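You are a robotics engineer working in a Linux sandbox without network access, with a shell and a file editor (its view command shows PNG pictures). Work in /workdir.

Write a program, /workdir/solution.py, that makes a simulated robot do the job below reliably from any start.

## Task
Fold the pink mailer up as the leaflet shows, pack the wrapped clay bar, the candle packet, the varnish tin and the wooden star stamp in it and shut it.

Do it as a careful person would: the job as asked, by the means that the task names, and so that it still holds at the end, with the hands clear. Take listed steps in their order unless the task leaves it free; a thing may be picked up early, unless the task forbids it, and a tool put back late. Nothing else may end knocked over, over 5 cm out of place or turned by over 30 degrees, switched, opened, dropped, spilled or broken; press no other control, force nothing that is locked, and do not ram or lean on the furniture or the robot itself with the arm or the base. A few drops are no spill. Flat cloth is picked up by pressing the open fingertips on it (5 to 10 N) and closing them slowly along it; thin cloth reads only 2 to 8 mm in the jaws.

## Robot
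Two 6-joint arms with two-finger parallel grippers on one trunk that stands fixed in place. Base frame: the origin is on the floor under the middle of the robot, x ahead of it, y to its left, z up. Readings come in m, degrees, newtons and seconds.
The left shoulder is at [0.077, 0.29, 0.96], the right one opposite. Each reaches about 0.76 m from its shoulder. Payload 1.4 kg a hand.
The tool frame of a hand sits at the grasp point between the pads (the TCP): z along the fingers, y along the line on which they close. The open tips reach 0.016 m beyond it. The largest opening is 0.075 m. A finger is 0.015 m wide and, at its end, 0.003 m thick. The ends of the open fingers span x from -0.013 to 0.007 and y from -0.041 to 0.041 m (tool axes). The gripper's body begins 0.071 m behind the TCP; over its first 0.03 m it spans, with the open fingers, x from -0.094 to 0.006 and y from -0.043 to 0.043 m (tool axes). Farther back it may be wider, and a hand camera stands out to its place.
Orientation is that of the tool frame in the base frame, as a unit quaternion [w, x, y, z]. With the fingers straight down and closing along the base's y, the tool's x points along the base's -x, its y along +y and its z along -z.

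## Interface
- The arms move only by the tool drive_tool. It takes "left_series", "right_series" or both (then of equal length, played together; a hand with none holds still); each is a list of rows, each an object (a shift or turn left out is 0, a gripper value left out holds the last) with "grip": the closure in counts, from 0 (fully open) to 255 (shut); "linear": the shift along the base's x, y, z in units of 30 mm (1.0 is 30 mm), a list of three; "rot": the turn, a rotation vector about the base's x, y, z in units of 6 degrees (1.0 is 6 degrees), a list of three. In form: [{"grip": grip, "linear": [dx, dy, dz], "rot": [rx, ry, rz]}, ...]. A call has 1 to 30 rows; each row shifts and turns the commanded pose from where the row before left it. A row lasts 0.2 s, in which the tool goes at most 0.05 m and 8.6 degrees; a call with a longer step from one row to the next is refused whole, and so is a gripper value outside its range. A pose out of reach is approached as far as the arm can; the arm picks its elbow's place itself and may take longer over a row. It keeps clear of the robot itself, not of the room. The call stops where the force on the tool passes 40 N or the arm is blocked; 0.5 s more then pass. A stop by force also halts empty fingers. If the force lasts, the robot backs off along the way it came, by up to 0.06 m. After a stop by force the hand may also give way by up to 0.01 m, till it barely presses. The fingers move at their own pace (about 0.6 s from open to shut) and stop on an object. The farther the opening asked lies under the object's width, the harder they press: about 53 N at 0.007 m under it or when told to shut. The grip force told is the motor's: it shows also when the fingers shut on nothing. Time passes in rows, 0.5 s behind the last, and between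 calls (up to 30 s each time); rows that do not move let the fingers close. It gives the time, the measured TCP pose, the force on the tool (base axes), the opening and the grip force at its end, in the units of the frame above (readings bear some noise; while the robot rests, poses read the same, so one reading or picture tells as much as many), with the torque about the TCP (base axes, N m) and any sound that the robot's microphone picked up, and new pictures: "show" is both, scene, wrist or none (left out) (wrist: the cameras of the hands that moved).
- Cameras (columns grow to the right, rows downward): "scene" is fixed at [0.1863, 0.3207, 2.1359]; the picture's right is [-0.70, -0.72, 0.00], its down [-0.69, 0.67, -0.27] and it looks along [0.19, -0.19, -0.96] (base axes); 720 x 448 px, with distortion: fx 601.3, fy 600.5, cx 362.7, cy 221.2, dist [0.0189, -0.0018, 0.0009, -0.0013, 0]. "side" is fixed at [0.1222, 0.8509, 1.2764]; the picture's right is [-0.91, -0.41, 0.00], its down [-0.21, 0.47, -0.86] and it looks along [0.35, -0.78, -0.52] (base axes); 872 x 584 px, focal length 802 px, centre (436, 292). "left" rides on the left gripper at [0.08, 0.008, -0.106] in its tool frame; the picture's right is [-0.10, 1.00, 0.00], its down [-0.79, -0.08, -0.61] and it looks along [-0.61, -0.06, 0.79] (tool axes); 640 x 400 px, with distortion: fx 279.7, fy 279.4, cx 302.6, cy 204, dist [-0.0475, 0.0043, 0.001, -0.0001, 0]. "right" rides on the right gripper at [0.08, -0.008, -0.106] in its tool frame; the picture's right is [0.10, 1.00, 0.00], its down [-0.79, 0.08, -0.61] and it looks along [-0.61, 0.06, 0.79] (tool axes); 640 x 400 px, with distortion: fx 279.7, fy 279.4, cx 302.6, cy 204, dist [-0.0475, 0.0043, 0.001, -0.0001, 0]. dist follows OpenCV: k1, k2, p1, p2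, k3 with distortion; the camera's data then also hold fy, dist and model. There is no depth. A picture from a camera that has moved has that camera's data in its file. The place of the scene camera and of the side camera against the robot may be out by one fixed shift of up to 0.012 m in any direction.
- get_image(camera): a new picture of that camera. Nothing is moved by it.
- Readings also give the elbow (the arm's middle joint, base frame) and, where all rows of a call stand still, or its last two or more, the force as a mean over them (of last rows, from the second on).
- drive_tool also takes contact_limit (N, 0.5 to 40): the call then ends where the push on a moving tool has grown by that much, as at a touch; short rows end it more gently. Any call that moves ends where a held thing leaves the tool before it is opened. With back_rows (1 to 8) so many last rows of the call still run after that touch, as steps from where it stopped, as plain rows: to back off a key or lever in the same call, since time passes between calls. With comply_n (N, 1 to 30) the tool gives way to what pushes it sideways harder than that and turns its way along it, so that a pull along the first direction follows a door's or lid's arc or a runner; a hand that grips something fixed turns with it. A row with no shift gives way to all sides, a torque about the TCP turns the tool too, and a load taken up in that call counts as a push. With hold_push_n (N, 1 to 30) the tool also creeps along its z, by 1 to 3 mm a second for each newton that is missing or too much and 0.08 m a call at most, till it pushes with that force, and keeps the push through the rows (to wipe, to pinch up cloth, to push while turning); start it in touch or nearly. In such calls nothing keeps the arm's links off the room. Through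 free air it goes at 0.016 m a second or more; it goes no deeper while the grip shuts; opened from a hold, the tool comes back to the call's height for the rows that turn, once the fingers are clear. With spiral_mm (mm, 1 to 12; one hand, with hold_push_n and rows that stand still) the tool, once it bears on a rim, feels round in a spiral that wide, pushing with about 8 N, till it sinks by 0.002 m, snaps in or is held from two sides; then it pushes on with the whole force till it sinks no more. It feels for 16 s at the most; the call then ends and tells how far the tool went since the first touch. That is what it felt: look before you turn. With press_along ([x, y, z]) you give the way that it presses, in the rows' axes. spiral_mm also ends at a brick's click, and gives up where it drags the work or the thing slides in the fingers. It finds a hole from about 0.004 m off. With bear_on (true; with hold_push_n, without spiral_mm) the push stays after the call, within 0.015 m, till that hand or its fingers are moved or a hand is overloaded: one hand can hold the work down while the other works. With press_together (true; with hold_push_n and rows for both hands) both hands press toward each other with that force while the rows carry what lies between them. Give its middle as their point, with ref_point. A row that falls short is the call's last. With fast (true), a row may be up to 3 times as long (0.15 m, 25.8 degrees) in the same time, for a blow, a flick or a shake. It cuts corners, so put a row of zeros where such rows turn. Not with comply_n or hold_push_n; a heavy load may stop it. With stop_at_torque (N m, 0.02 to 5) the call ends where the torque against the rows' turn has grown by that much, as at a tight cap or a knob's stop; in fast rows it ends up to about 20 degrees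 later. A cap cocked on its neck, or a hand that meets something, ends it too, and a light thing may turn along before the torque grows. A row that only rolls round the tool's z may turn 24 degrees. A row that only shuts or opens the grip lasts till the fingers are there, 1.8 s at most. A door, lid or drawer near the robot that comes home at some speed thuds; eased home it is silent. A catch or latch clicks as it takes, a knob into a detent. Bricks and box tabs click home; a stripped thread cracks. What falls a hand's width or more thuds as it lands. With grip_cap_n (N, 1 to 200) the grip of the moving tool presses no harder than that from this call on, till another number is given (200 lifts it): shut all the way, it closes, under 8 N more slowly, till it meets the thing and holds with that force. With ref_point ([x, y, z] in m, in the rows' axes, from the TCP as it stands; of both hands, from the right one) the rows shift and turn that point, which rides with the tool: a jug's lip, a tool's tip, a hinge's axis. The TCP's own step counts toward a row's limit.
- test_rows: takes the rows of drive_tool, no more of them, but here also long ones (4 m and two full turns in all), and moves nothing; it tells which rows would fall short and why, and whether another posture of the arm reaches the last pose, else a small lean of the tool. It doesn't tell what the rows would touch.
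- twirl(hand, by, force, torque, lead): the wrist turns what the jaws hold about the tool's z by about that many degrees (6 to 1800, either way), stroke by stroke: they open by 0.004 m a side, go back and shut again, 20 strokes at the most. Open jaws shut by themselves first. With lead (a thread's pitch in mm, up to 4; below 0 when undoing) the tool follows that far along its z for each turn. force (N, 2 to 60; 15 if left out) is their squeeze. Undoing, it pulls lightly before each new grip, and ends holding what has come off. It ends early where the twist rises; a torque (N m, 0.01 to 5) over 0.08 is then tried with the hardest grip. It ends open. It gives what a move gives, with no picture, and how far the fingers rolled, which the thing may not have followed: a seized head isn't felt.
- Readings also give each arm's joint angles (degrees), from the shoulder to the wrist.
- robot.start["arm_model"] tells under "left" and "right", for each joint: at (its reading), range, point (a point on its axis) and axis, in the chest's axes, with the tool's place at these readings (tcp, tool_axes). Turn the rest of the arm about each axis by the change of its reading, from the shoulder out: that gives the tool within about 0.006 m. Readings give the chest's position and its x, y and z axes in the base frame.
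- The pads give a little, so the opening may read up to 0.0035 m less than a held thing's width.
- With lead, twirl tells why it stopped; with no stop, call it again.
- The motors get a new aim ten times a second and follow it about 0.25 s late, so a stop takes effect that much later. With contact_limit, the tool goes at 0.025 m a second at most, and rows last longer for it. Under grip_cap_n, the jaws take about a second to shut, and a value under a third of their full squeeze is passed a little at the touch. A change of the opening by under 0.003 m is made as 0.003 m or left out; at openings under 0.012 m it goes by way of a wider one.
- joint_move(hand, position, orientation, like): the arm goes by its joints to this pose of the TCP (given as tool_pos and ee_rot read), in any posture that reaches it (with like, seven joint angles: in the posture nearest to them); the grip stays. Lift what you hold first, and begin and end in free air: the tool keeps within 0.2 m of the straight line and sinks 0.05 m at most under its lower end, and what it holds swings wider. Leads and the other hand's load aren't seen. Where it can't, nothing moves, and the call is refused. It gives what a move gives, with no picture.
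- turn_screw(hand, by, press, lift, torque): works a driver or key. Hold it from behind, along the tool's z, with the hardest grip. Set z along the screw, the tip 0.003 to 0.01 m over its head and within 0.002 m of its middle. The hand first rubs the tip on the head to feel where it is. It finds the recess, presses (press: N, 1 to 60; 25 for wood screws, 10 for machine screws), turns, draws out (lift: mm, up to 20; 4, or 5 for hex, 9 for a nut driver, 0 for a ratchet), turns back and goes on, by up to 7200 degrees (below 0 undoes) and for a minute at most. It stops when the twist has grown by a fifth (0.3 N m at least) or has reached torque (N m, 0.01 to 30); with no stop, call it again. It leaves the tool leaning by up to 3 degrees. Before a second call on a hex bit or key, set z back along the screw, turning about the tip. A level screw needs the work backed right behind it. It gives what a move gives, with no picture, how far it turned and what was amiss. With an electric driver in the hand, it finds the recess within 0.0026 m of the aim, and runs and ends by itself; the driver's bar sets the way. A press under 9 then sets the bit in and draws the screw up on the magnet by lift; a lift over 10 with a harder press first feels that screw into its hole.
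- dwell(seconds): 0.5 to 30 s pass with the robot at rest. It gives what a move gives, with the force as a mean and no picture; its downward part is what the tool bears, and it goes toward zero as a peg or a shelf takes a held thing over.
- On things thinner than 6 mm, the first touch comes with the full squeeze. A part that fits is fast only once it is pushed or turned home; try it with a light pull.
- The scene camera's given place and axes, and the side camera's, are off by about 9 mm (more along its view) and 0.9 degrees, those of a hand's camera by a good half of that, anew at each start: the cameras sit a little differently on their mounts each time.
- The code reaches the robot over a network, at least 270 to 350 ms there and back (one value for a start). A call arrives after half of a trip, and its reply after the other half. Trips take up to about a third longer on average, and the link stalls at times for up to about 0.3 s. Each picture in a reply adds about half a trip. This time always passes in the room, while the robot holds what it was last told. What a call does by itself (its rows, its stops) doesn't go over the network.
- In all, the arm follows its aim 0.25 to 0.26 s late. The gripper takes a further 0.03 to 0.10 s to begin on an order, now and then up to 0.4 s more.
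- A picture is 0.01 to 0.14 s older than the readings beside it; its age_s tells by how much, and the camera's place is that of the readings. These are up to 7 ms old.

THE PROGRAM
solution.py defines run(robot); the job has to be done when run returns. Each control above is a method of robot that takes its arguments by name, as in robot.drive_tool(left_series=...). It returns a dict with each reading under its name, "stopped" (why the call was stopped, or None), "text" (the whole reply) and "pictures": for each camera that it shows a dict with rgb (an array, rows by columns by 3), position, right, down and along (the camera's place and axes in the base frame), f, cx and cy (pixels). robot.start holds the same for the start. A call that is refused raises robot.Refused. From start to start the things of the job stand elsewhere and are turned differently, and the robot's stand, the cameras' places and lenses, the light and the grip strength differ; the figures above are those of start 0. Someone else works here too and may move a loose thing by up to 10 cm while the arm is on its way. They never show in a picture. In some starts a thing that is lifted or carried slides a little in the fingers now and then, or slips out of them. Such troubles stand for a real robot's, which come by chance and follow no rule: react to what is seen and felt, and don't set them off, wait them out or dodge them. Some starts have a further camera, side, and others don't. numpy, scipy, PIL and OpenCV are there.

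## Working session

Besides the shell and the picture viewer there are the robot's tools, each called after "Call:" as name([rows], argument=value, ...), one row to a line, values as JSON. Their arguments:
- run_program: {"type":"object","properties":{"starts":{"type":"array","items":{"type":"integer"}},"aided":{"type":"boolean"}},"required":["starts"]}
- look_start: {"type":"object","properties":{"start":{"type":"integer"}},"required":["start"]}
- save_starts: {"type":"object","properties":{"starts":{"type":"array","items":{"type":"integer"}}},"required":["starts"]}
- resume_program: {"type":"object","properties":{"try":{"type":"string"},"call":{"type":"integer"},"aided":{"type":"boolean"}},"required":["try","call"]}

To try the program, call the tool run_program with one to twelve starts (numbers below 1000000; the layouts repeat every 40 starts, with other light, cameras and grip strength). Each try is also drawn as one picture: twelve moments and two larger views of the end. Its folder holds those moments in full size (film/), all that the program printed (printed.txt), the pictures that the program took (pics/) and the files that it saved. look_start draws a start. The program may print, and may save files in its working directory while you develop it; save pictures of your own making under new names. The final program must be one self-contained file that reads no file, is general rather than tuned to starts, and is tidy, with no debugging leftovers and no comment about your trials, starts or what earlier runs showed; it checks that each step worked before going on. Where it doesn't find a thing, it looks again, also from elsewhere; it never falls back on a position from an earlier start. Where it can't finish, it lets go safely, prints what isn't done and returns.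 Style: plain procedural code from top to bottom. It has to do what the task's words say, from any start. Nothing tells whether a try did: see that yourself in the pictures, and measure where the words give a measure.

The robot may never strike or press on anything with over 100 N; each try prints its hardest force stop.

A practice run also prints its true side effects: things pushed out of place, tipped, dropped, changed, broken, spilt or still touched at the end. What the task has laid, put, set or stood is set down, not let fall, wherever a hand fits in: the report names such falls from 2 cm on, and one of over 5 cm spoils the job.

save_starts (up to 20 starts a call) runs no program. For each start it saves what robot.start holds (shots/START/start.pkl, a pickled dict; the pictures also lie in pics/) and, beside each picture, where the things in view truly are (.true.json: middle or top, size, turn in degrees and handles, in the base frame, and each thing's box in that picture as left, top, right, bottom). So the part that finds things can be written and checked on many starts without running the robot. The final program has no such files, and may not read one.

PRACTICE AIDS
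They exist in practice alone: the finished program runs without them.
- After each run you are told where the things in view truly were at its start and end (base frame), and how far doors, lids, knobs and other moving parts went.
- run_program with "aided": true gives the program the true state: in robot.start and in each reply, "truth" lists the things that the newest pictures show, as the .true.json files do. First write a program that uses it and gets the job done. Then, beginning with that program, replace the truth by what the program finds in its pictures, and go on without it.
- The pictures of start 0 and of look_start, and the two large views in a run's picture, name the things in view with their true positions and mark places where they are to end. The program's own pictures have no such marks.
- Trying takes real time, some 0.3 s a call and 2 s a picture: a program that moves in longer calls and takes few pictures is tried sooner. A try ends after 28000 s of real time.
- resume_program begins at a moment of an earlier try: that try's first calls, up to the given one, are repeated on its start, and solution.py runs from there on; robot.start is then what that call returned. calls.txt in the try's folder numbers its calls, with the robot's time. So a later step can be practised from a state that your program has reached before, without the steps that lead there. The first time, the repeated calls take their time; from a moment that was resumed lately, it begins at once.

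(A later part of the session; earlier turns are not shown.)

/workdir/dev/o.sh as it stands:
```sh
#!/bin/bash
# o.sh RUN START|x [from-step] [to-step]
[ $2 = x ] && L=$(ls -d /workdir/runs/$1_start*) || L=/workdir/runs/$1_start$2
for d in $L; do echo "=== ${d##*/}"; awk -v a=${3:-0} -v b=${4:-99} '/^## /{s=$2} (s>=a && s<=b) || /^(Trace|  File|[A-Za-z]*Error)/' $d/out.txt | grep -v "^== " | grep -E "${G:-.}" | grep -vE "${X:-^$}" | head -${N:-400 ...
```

```bash
cd /workdir; G="Setback|   at|Not done|folded, packed|stopped|Trace|Error" W=150 dev/o.sh 094 x; for s in 154 127; do N=26 W=200 X="unmoved|  at" dev/o.sh 094 $s 9 9; done
```

```text
=== 094_start116
The mailer is folded, packed and shut.
=== 094_start117
 ! 128 drive_tool stopped in row 10 (right hand): the held thing left the tool
Setback: the star stamp has slipped out of the jaws
 at clear_away:2154>park:1340>carry:1295
The mailer is folded, packed and shut.
=== 094_start119
Setback: the lid has not stayed shut
 at shut_lid:2123
Setback: the lid has not stayed shut
 at shut_lid:2123
Setback: the lid has not stayed shut
 at shut_lid:2123
Setback: the lid has not stayed shut
 at shut_lid:2123
Setback: the lid has not stayed shut
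 at shut_lid:2123
stopped early
=== 094_start120
Setback: the clay bar does not lie clear of the walls
 at pack:2183
Setback: the clay bar is not in sight
 at pack:2172>look_for:1216
Setback: there is no way to move the clay bar
 at pack:2175>park:1339>pick_up:1255>plan_parking:1335
Setback: there is no way to move the clay bar
 at pack:2175>park:1339>pick_up:1255>plan_parking:1335
Setback: there is no way to move the clay bar
 at pack:2175>park:1339>pick_up:1255>plan_parking:1335
stopped early
=== 094_start122
Setback: the left wing has slipped off the finger
 at fold_lid_flaps:2022>fold_wing:2002
The mailer is folded, packed and shut.
=== 094_start124
The mailer is folded, packed and shut.
=== 094_start126
 ! 603 drive_tool stopped in row 3 (right hand): the held thing left the tool
 ! 609 drive_tool stopped in row 4 (right hand): the held thing left the tool
 ! 617 drive_tool stopped in row 3 (right hand): the held thing left the tool
The mailer is folded, packed and shut.
=== 094_start127
Setback: there is no way to move the clay bar
 at clear_away:2154>park:1339>pick_up:1255>plan_parking:1335
Setback: there is no way to move the clay bar
 at clear_away:2154>park:1339>pick_up:1255>plan_parking:1335
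Setback: a move was cut short: out of reach
 at lock_side:1906>hold_by_ears:1893>release:1669
Setback: the ears do not come level
 at lock_side:1906>hold_by_ears:1892>clamp_ears:1820
Setback: the jaws have missed the ears
 at lock_side:1906>hold_by_ears:1892>clamp_ears:1812
stopped early
=== 094_start128
The mailer is folded, packed and shut.
=== 094_start131
 ! 368 drive_tool stopped in row 3 (right hand): the held thing left the tool
The mailer is folded, packed and shut.
=== 094_start135
 ! 376 drive_tool stopped in row 6 (left hand): the held thing left the tool
 ! 584 drive_tool stopped in row 3 (right hand): the held thing left the tool
 ! 586 drive_tool stopped in row 1 (right hand): the held thing left the tool
 ! 598 drive_tool stopped in row 3 (right hand): the held thing left the tool
The mailer is folded, packed and shut.
=== 094_start154
Setback: a move was cut short: out of reach
 at lock_side:1906>hold_by_ears:1893>release:1672
Setback: the ears do not come level
 at lock_side:1906>hold_by_ears:1892>clamp_ears:1820
Setback: a move was cut short: out of reach
 at lock_side:1906>hold_by_ears:1893>release:1672
Setback: a move was cut short: out of reach
 at stand_aside:1044>travel:564
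Setback: a move was cut short: out of reach
 at lock_side:1906>hold_by_ears:1893>release:1672
stopped early
=== 094_start154
## 9 lock_side left
[331] inspect v15 err[0.7 -0.4 -0.9] LBE+7 || [409.9 2.8 -89.6] F=89 B=67 LFE=93 LBE=83 LO=42 RFE=93
[338] light g13.3 |r [91 16 26] e[-1 0 -1] F[0 2 -3] w2.5 | 
[342] firm 5 g54.6 |r [89 5 6] e[-2 -2 2] F[0 1 -12] w2.1 | dM[0 1 -1] F=89 LFE=93 LBE=83 LO=42 RFE=91 RBE=90 RO=42
 ! 345 drive_tool left hand out of reach, approached as far as the arm can: row 1 (row 1: the arm would meet the other arm; short by 0.022 m and 2.0 degrees)
Setback: a move was cut short: out of reach
[346] setback |l [-46 -57 24] e[0 0 0] F[-24 -12 80] w38.0 |r [88 5 6] e[0 0 0] F[0 1 -12] w2.1 | dM[0 1 -1] F=89 LFE=93 LBE=83 LO=42 RFE=91 RBE=90 RO=42
 ! 351 drive_tool left hand out of reach, approached as far as the arm can: row 1 (row 1: the arm would meet the other arm; short by 0.01 m and 0.0 degrees)
 ! 352 drive_tool right hand out of reach, approached as far as the arm can: row 6 (row 6: the arm would meet the robot's body; short by 0.011 m and 0.0 degrees)
 ! 354 drive_tool right hand out of reach, approached as far as the arm can: row 1 (row 1: the arm would meet the robot's body; short by 0.013 m and 1.0 degrees)
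[365] inspect v16 err[0.3 0.8 -0.7] LFE+17 LBE+7 || [373.3 -47.5 -103.6] F=71 B=64 LID=-31 LFE=73 LBE=83 LO=39 RFE=92
[370] pinch front wall |l [-47 -53 28] e[3 5 2] F[-1 -1 1] w2.1 | 
[378] inspect v17 err[0.1 -0.8 -0.3] LFE+8 LBE+7 || [394 -3.3 -90.6] F=87 B=64 LFE=82 LBE=83 LO=35 RFE=92
[381] nudge |r [88 87 52] e[12 22 22] F[-9 -1 -6] w0.0 | dM[17 11 -1] F=90 LFE=86 LBE=83 LO=35 RBE=83 RO=43
[389] light g13.5 |r [80 16 29] e[-12 0 3] F[1 3 -5] w2.5 | 
Setback: the ears do not come level
[396] setback |l [-63 -65 24] e[-9 -5 -1] F[1 0 -12] w2.1 |r [77 8 16] e[-13 1 12] F[-1 8 -33] w2.5 | dM[15 7 -1] F=90 B=64 LFE=86 LO=35 RFE=96 RBE=90 RO=32
[410] inspect v18 err[-0.6 0.6 -0 ] LBE+7 || [372.9 2.5 -96.6] F=79 B=64 LID=-31 LFE=88 LBE=83 LO=35 RFE=93
[415] pinch front wall |l [-48 -54 26] e[2 3 0] F[-1 0 1] w2.1 | 
[423] inspect v19 err[0.1 -0.6 -0.4] LBE+7 || [391.9 3.6 -89.6] F=88 B=64 LFE=88 LBE=83 LO=35 RFE=93
[426] nudge |r [86 78 61] e[10 13 31] F[-12 2 -9] w0.0 | dM[5 4 1] t3 F=92 LFE=88 LBE=83 LO=35 RBE=93 RO=72 RT=-42 RI=-14
[434] light g13.2 |r [89 15 27] e[-3 -1 1] F[0 2 -3] w2.3 | 
[440] firm 12 g54.9 |r [86 5 6] e[-5 -2 2] F[0 2 -15] w2.1 | dM[7 2 -1] F=89 LFE=88 LBE=83 LO=35 RFE=88 RBE=88 RO=37 RT=-19
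 ! 443 drive_tool left hand out of reach, approached as far as the arm can: row 1 (row 1: the arm would meet the other arm; short by 0.026 m and 1.0 degrees)
Setback: a move was cut short: out of reach
[444] setback |l [-49 -55 24] e[0 0 0] F[-25 -14 85] w38.0 |r [86 5 6] e[0 0 0] F[0 2 -15] w2.1 | dM[7 2 -1] F=89 LFE=88 LBE=83 LO=35 RFE=88 RBE=88 RO=37 RT=-19
=== 094_start127
## 9 lock_side right
[411] inspect v19 err[0.6 0.8 -0 ] RBE+14 || [426.4 6.4 -87 ] F=87 B=70 LFE=93 RFE=93 RBE=76 RO=37
[418] light g14.4 |l [-91 16 26] e[1 2 -1] F[0 -1 1] w2.5 | 
[422] firm 5 g55.0 |l [-91 8 8] e[0 2 4] F[1 1 -13] w2.2 | dM[-1 1 0] F=88 LFE=91 LBE=91 LO=41 RFE=93 RBE=82 RO=36
 ! 423 drive_tool right hand out of reach, approached as far as the arm can: row 3 (row 3: the arm would meet the other arm; short by 0.005 m and 1.0 degrees)
Setback: a move was cut short: out of reach
[424] setback |l [-91 8 8] e[0 0 0] F[1 1 -13] w2.2 |r [51 -58 26] e[0 0 0] F[-1 1 -3] w2.2 | dM[-1 1 0] F=88 LFE=91 LBE=91 LO=41 RFE=93 RBE=82 RO=36
 ! 429 drive_tool left hand out of reach, approached as far as the arm can: row 10 (row 10: the arm would meet the robot's body; short by 0.009 m and 0.0 degrees)
 ! 431 drive_tool left hand out of reach, approached as far as the arm can: row 2 (row 2: the arm would meet the robot's body; short by 0.004 m and 0.0 degrees)
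[440] inspect v20 err[1.6 2.8 -0.2] LFE+6 LBE+9 LO+8 || [392.2 49 -61 ] F=67 B=64 LID=-31 LFE=84 LBE=80 LO=36
[446] pinch front wall |r [48 -52 28] e[-2 5 3] F[0 -1 1] w2.2 | 
[454] inspect v21 err[1.3 -0.6 0.3] RFE+10 RBE+14 LFE+6 || [428.4 3.3 -87 ] F=85 B=64 LFE=84 RFE=80 RBE=75 RO=32
[457] nudge |l [-78 72 38] e[-2 8 8] F[3 -3 -2] w0.0 | dM[1 13 -4] t2 F=90 B=66 LID=-31 LBE=80 LO=48 RFE=84 RO=32
[465] light g14.0 |l [-90 16 26] e[3 0 -1] F[0 2 -3] w2.5 | 
Setback: the ears do not come level
[472] setback |l [-92 12 18] e[-2 5 14] F[1 4 -32] w2.9 |r [51 -67 25] e[2 -2 0] F[1 0 -10] w2.2 | dM[-4 9 0] F=88 B=65 LFE=89 LBE=92 LO=38 RFE=84 RO=32
[485] inspect v22 err[0.9 1.6 0.2] RFE+6 LFE+8 LBE+9 || [421.3 -1.5 -87 ] F=79 B=65 LID=-31 LFE=82 LBE=80 LO=23 RFE=84
[490] pinch front wall |r [52 -55 26] e[2 2 1] F[0 -1 0] w2.2 | 
[498] inspect v23 err[1.5 1.2 0.4] RFE+6 RBE+14 LFE+8 || [424.3 -1.6 -88 ] F=87 B=65 LFE=82 RFE=84 RBE=75 RO=33
[501] nudge |l [-97 88 42] e[-21 23 12] F[10 -2 -4] w0.0 | dM[-23 15 2] F=90 LBE=80 LO=23 RFE=85 RBE=75 RO=33
[509] light g42.7 |l [-82 26 22] e[19 17 16] F[-2 -3 -1] w0.0 | 
Setback: the jaws have missed the ears
[510] setback |l [-82 26 22] e[19 17 16] F[-2 -3 -1] w0.0 |r [64 -69 23] e[16 -9 -3] F[-2 0 -12] w2.2 | dM[-18 9 2] F=89 B=53 LFE=78 LBE=85 LO=20 RFE=86 RO=33
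stopped early
```

```bash
cd /workdir; wc -l src/*; cat src/a_core.py
```

```text
   379 src/a_core.py
   217 src/a_shape.py
   263 src/b_see.py
   111 src/b_things.py
   207 src/c_survey.py
   185 src/c_things.py
   571 src/d_fold.py
   190 src/e_lid.py
   118 src/f_run.py
  2241 total
"""Fold the pink mailer, pack the four things in it and shut it.

Lengths are in millimetres and angles in degrees throughout. The mailer's own frame has its
origin on the table under the middle of its floor, x to its right wall and y to its lid.
"""
import re
from contextlib import suppress
from itertools import chain as chained, islice, product

import cv2
import numpy as np
from scipy.spatial import cKDTree
from scipy.spatial.distance import cdist

HANDS = ("left", "right")
SIDE = {"left": 1, "right": -1}
TABLE = 740.0
CARD = 3.0
UP = np.array([0.0, 0.0, 1.0])
S = {}


class Setback(Exception):
    """A step has not worked; the text says how."""


def other(hand):
    return HANDS[1 - HANDS.index(hand)]


# ---------------------------------------------------------------- rotations

def turn(vector):
    return cv2.Rodrigues(np.radians(np.asarray(vector, float)))[0]


def turn_of(matrix):
    return np.degrees(cv2.Rodrigues(np.ascontiguousarray(matrix))[0].ravel())


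def about_z(angle):
    return turn([0, 0, angle])


def wrap(angle):
    return (angle + 180) % 360 - 180


def unit(v):
    return np.asarray(v, float) / np.linalg.norm(v)


def bearing(v):
    return np.degrees(np.arctan2(v[1], v[0]))


def square_up(matrix):
    u, _, v = np.linalg.svd(matrix)
    return u @ v


def from_quaternion(q):
    sine = np.linalg.norm(q[1:])
    return turn(np.array(q[1:]) / max(sine, 1e-9) * 2 * np.degrees(np.arctan2(sine, q[0])))


def to_quaternion(matrix):
    v = np.radians(turn_of(matrix))
    angle = max(np.linalg.norm(v), 1e-9)
    return [float(np.cos(angle / 2))] + [float(x) for x in v / angle * np.sin(angle / 2)]


def attitude(heading, pitch=0.0, roll=0.0):
    """Fingers down, heels to the heading; pitch swings the tips there, roll swings them to its left."""
    return about_z(heading) @ turn([roll, 0, 0]) @ turn([0, -pitch, 0]) @ np.diag([-1.0, 1.0, -1.0])


# ---------------------------------------------------------------- the arms

JOINTS = [0, 1, 3, 4, 5, 6]
STIFFNESS = np.array([80.0, 80.0, 80.0, 10.0, 10.0, 10.0])       # N m per radian
DEAD_BAND = np.array([0.25, 1.3, 0.9, 0.9, 0.75, 0.55])          # lag that friction causes
SAG = np.array([0.0, 0.07, 0.1, 0.6, 0.6, 0.0])                  # degrees per N m of weight
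LINK_MASS = np.array([1.47, 0.98, 0.47, 0.4, 0.6])
TIP = np.array([0.0, 0.0, 16.0])
OPEN = 75.0
# Calibration: joint offsets, turn and shift of the base, turn and shift of the hand's camera.
CAL_SPREAD = np.array([1.2, 1.2, 0.8, 2.8, 1.2, 4.0, 0.5, 0.8, 1.0, 7, 5, 2, 0.35, 0.35, 0.35, 5, 5, 5])


def read_joints(hand):
    """The joint angles, refined with the finer reading of the tool's pose."""
    reply = S["reply"]
    place = np.array(reply[hand + "_tool_pos"]) * 1000
    q = np.array(reply[hand + "_joint angles"])[JOINTS]
    finer = solve(S[hand], place, from_quaternion(reply[hand + "_ee_rot"]), q)[0]
    return q + np.clip(finer - q, -0.05, 0.05)


def set_up_arms(robot):
    S.clear()
    S.update(robot=robot, reply=robot.start, box=None, folds={}, items={}, fixtures=np.zeros((1, 3)),
             scene=None, load=None, sightings=[], fingertips={}, heard=[], holder=None, draw=0.0)
    chest = np.array(robot.start["chest position"]) * 1000
    for hand in HANDS:
        model = robot.start["arm_model"][hand]
        axis = np.array(model["axis"])[JOINTS]
        S[hand] = arm = dict(
            at=np.array(model["at"])[JOINTS], limits=np.array(model["range"])[JOINTS],
            point=np.array(model["point"])[JOINTS] * 1000 + chest,
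            axis=axis / np.linalg.norm(axis, axis=1)[:, None],
            tcp=np.array(model["tcp"]) * 1000 + chest, axes=square_up(np.array(model["tool_axes"]).T),
            cal=np.zeros(18), dead=DEAD_BAND.copy(), bias=np.zeros(6), drag=np.zeros(6),
            push=np.zeros(6), width=OPEN, lags=[])
        arm["q"] = arm["aim"] = read_joints(hand)
        arm["sent"] = chain(arm, arm["q"])[:2]
        lens = robot.start["pictures"][hand]
        place, axes = arm["sent"]
        arm["mount"] = (axes.T @ (np.array(lens["position"]) * 1000 - place),
                        axes.T @ square_up(np.c_[lens["right"], lens["down"], lens["along"]]))


def chain(arm, q):
    """Place and axes of the TCP by the arm's model, and a point on each joint with its axis."""
    axes, shift = np.eye(3), np.zeros(3)
    points, lines = np.empty((6, 3)), np.empty((6, 3))
    for i in range(6):
        points[i], lines[i] = axes @ arm["point"][i] + shift, axes @ arm["axis"][i]
        axes = axes @ turn(arm["axis"][i] * (q[i] - arm["at"][i]))
        shift = points[i] - axes @ arm["point"][i]
    return axes @ arm["tcp"] + shift, axes @ arm["axes"], points, lines


def solve(arm, place, axes, q):
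    """Joint angles near q that put the model's TCP there, and by how much they miss."""
    q = np.array(q, float)
    for _ in range(40):
        p, a, points, lines = chain(arm, q)
        miss = np.r_[place - p, np.radians(turn_of(axes @ a.T)) * 200]
        if np.linalg.norm(miss) < 0.01:
            break
        jacobian = np.vstack([np.cross(lines, p - points).T, lines.T * 200])
        step = jacobian.T @ np.linalg.solve(jacobian @ jacobian.T + 4 * np.eye(6), miss)
        q += np.degrees(step * min(1, 0.3 / np.abs(step).max()))
    return q, np.linalg.norm(miss)


def sag(arm, q):
    _, axes, p, lines = chain(arm, q)
    centres = np.array([(p[1] + p[2]) / 2, (p[2] + p[3]) / 2, (p[3] + p[4]) / 2, p[4], p[5] + 20 * axes[:, 2]])
    torque = np.zeros(6)
    for j in range(1, 5):
        lever = LINK_MASS[j - 1:] @ (centres[j - 1:] - p[j]) / 1000
        torque[j] = 9.81 * (lever[0] * lines[j, 1] - lever[1] * lines[j, 0])
    return SAG * torque


BASE_PIVOT = np.array([430.0, 0.0, TABLE])


def true_pose(arm, q, cal=None):
    """Where the fingertips truly are at these readings, and the tool's axes."""
    cal = arm["cal"] if cal is None else cal
    place, axes = chain(arm, q + cal[:6] + sag(arm, q))[:2]
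    base = turn(cal[6:9])
    return base @ (place + axes @ TIP - BASE_PIVOT) + BASE_PIVOT + cal[9:12], base @ axes


def camera_pose(arm, q, cal=None):
    cal = arm["cal"] if cal is None else cal
    tip, axes = true_pose(arm, q, cal)
    return tip + axes @ (arm["mount"][0] + cal[15:18] - TIP), axes @ turn(cal[12:15]) @ arm["mount"][1]


def joints_for(arm, tip, axes, near=None):
    """The readings at which the fingertips are truly there, and the room left to the joints' ends."""
    cal = arm["cal"]
    base = turn(cal[6:9])
    axes = base.T @ axes
    place = base.T @ (tip - BASE_PIVOT - cal[9:12]) + BASE_PIVOT - axes @ TIP
    if near is None:
        wrist = place - axes @ [44.0, 0.0, 166.0] - arm["point"][0]
        near = np.array([bearing(wrist), 45.0, 95.0, 30.0, 90.0, wrap(bearing(wrist) - bearing(-axes[:, 0]))])
        near[[0, 5]] *= arm["axis"][0, 2]
    q, miss = solve(arm, place, axes, near)
    q = q - cal[:6] - sag(arm, q - cal[:6])
    room = np.minimum(q - arm["limits"][:, 0], arm["limits"][:, 1] - q)
    room[2] -= 4
    return q, room.min() if miss < 0.1 else -90.0


def tip_now(hand):
    return true_pose(S[hand], read_joints(hand))


def tip_meant(hand):
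    return true_pose(S[hand], S[hand]["q"])


# ---------------------------------------------------------------- moving

def to(tip=None, axes=None, width=None, push=(0, 0, 0), free=False, step=None):
    """A waypoint: place of the fingertips, tool axes, opening, and the force that the tips are to exert
    (with the torque about them, where there are six numbers).

    A free waypoint is reached by any clear way rather than along a line; step is its own pace."""
    return dict(tip=tip, axes=axes, width=width, push=np.r_[push, np.zeros(6 - len(push))], free=free, step=step)


def yield_of(arm, q, push):
    """How far the joints give under a force at the fingertips."""
    place, axes, points, lines = chain(arm, q)
    return np.degrees((np.cross(lines, place + axes @ TIP - points) @ push[:3] + lines @ push[3:]) / 1000 / STIFFNESS)


def plan_leg(arm, start, goal, count):
    """The rows of one leg: joint angles, force and opening for each."""
    q, push, width = start
    tip, axes = true_pose(arm, q)
    end_tip = tip if goal["tip"] is None else np.asarray(goal["tip"], float)
    end_axes = axes if goal["axes"] is None else goal["axes"]
    width = width if goal["width"] is None else goal["width"]
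    swing = turn_of(end_axes @ axes.T)
    rows = []
    for k in np.arange(1, count + 1) / count:
        q, room = joints_for(arm, tip + (end_tip - tip) * k, turn(swing * k) @ axes, q)
        if room < 0:
            raise Setback("a pose that the job needs is out of reach")
        rows.append((q, push + (goal["push"] - push) * k, width))
    return rows


def leg_length(arm, start, goal, step, swing):
    poses = [true_pose(arm, start[0])] + [true_pose(arm, row[0]) for row in plan_leg(arm, start, goal, 3)]
    far = max(np.linalg.norm(b[0] - a[0]) for a, b in zip(poses, poses[1:])) * 3
    wide = max(np.linalg.norm(turn_of(b[1] @ a[1].T)) for a, b in zip(poses, poses[1:])) * 3
    firm = np.linalg.norm((goal["push"] - start[1])[:3]) / 4
    return int(np.ceil(max(far / (goal["step"] or step), wide / swing, firm, 1) - 1e-6))


def move(left=None, right=None, step=30.0, swing=7.0, rest=0, show=None, **options):
    """Take one or both hands through their waypoints together; step and swing are the pace of a row."""
    ways = {hand: way if isinstance(way, list) else [way]
            for hand, way in zip(HANDS, (left, right)) if way is not None}
    for hand in list(ways):
        if ways[hand][0]["free"]:
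            travel(hand, ways[hand][0], show if len(ways[hand]) == 1 else None)
            ways[hand] = ways[hand][1:]
    ways = {hand: way for hand, way in ways.items() if way}
    if not ways:
        return
    plans = {hand: [(S[hand]["q"], S[hand]["push"], S[hand]["width"])] for hand in ways}
    for leg in range(max(map(len, ways.values()))):
        goals = {hand: way[leg] if leg < len(way) else to(push=way[-1]["push"]) for hand, way in ways.items()}
        count = max(leg_length(S[hand], plans[hand][-1], goals[hand], step, swing) for hand in ways)
        for hand in ways:
            plans[hand] += plan_leg(S[hand], plans[hand][-1], goals[hand], count)
    aims = {hand: [aim_for(S[hand], *row) for row in plan[1:] + plan[-1:] * rest] for hand, plan in plans.items()}
    send(aims, show, 1, **options)


def aim_for(arm, q, push, width):
    """The pose to command so that the soft joints come to q against friction and the force."""
    arm["drag"] = np.clip(arm["drag"] + (q - arm["q"]) / 0.15, -1, 1)
    arm.update(q=q, push=push, width=width)
    aim = q + arm["drag"] * arm["dead"] + arm["bias"] + yield_of(arm, q, push)
    arm["aim"] = np.clip(aim, arm["limits"][:, 0] + 0.5, arm["limits"][:, 1] - 0.5)
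    return chain(arm, arm["aim"])[:2] + (width,)


def send(aims, show=None, jolts=0, **options):
    """Command the poses in turn; go on where card has slid out of the jaws, and after so many stops by force."""
    series, leads_to = {hand: [] for hand in aims}, []
    for k, poses in enumerate(zip(*aims.values())):
        shifts = [(place - S[hand]["sent"][0], turn_of(axes @ S[hand]["sent"][1].T))
                  for hand, (place, axes, _) in zip(aims, poses)]
        parts = int(max(max(np.linalg.norm(d) / 49.5, np.linalg.norm(r) / 8.5) for d, r in shifts)) + 1
        leads_to += [k] * parts
        for hand, (place, axes, width), (d, r) in zip(aims, poses, shifts):
            series[hand] += [dict(linear=(d / parts / 30).tolist(), rot=(r / parts / 6).tolist(),
                                  grip=int(round(255 * max(0, 1 - width / OPEN))))] * parts
            S[hand]["sent"] = (place, axes)
    for first in range(0, len(leads_to), 30):
        extra = dict(show=show) if show and first + 30 >= len(leads_to) else {}
        reply = call("drive_tool", **{hand + "_series": rows[first:first + 30] for hand, rows in series.items()}, **extra, **options)
        halt = re.search(r"row (\d+).*(left the tool|passed its limit)", reply["text"])
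        jolts -= bool(halt) and halt[2] == "passed its limit"
        if halt and jolts >= 0:
            last = {hand: S[hand]["sent"] + (S[hand]["width"],) for hand in HANDS}
            for hand in HANDS:
                S[hand]["sent"] = chain(S[hand], read_joints(hand))[:2]
            reached = leads_to[min(first + int(halt[1]), len(leads_to) - 1)]
            for hand in set(HANDS) - set(aims):
                send({hand: [last[hand]] * 2})
            return send({hand: poses[reached:] for hand, poses in aims.items()}, show, jolts, **options)
        if reply["stopped"] or "out of reach" in reply["text"]:
            for hand in HANDS:
                take_stock(hand)
            raise Setback("a move was cut short: " + str(reply["stopped"] or "out of reach"))


def call(name, **arguments):
    try:
        reply = getattr(S["robot"], name)(**arguments)
    except S["robot"].Refused as refusal:
        for hand in HANDS:
            take_stock(hand)
        raise Setback("a call was refused: " + str(refusal))
    if "clock" in reply:
        S["reply"] = reply
    S["heard"] += re.findall("click", reply["text"])
    return reply


def drive(hand, way, **pace):
    move(**{hand: way}, **pace)


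def opening(hand):
    return S["reply"][hand + "_width"] * 1000


def squeeze(hand):
    return S["reply"][hand + "_grasp_force"]


def astray(hand):
    return tip_now(hand)[0] - tip_meant(hand)[0]


def insist(holds, fault):
    if not holds:
        raise Setback(fault)


def take_stock(hand):
    """After a move that was cut short, go on from where the arm is."""
    arm = S[hand]
    arm.update(q=read_joints(hand), push=np.zeros(6), drag=np.zeros(6))
    arm["sent"] = chain(arm, arm["q"])[:2]


def anchor(hand):
    """Set the commanded pose outright, in free air, so that the rows count from a known place."""
    arm = S[hand]
    place, axes = chain(arm, arm["q"])[:2]
    like = np.insert(arm["q"], 2, 0.0).tolist()
    call("joint_move", hand=hand, position=(place / 1000).tolist(), orientation=to_quaternion(axes), like=like)
    arm.update(sent=(place, axes), aim=arm["q"].copy(), drag=np.zeros(6))


def learn_friction(hand):
    """Refit each joint's lag from the moves that ended in free air."""
    arm = S[hand]
    arm["lags"].append((arm["drag"].copy(), arm["aim"] - read_joints(hand)))
    drag, lag = (np.array(x) for x in zip(*arm["lags"][-24:]))
    for j in range(6):
        sure = np.abs(drag[:, j]) > 0.99
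        rows = np.vstack([np.c_[drag[sure, j], np.ones(sure.sum())], np.eye(2)])
        arm["dead"][j], arm["bias"][j] = np.linalg.lstsq(rows, np.r_[lag[sure, j], DEAD_BAND[j], 0], rcond=None)[0]


def give_of(arm, q):
    """How far the fingertips give way for each newton, as a matrix."""
    place, axes, points, lines = chain(arm, q)
    levers = np.cross(lines, place + axes @ TIP - points)
    return levers.T @ (levers / STIFFNESS[:, None]) / 1000


def force_short(hand):
    """The further force that would bring the fingertips to where they are meant to be."""
    arm = S[hand]
    return np.linalg.solve(give_of(arm, arm["q"]) + 1.5 * np.eye(3), tip_meant(hand)[0] - tip_now(hand)[0])


def strive(hand, way, more):
    """Go to a waypoint with some more force than it asks; gives what to add at the next one, by how far this falls short."""
    drive(hand, dict(way, push=way["push"] + np.r_[more, 0, 0, 0]), step=6, swing=4, rest=2)
    return more + 0.5 * force_short(hand)
```

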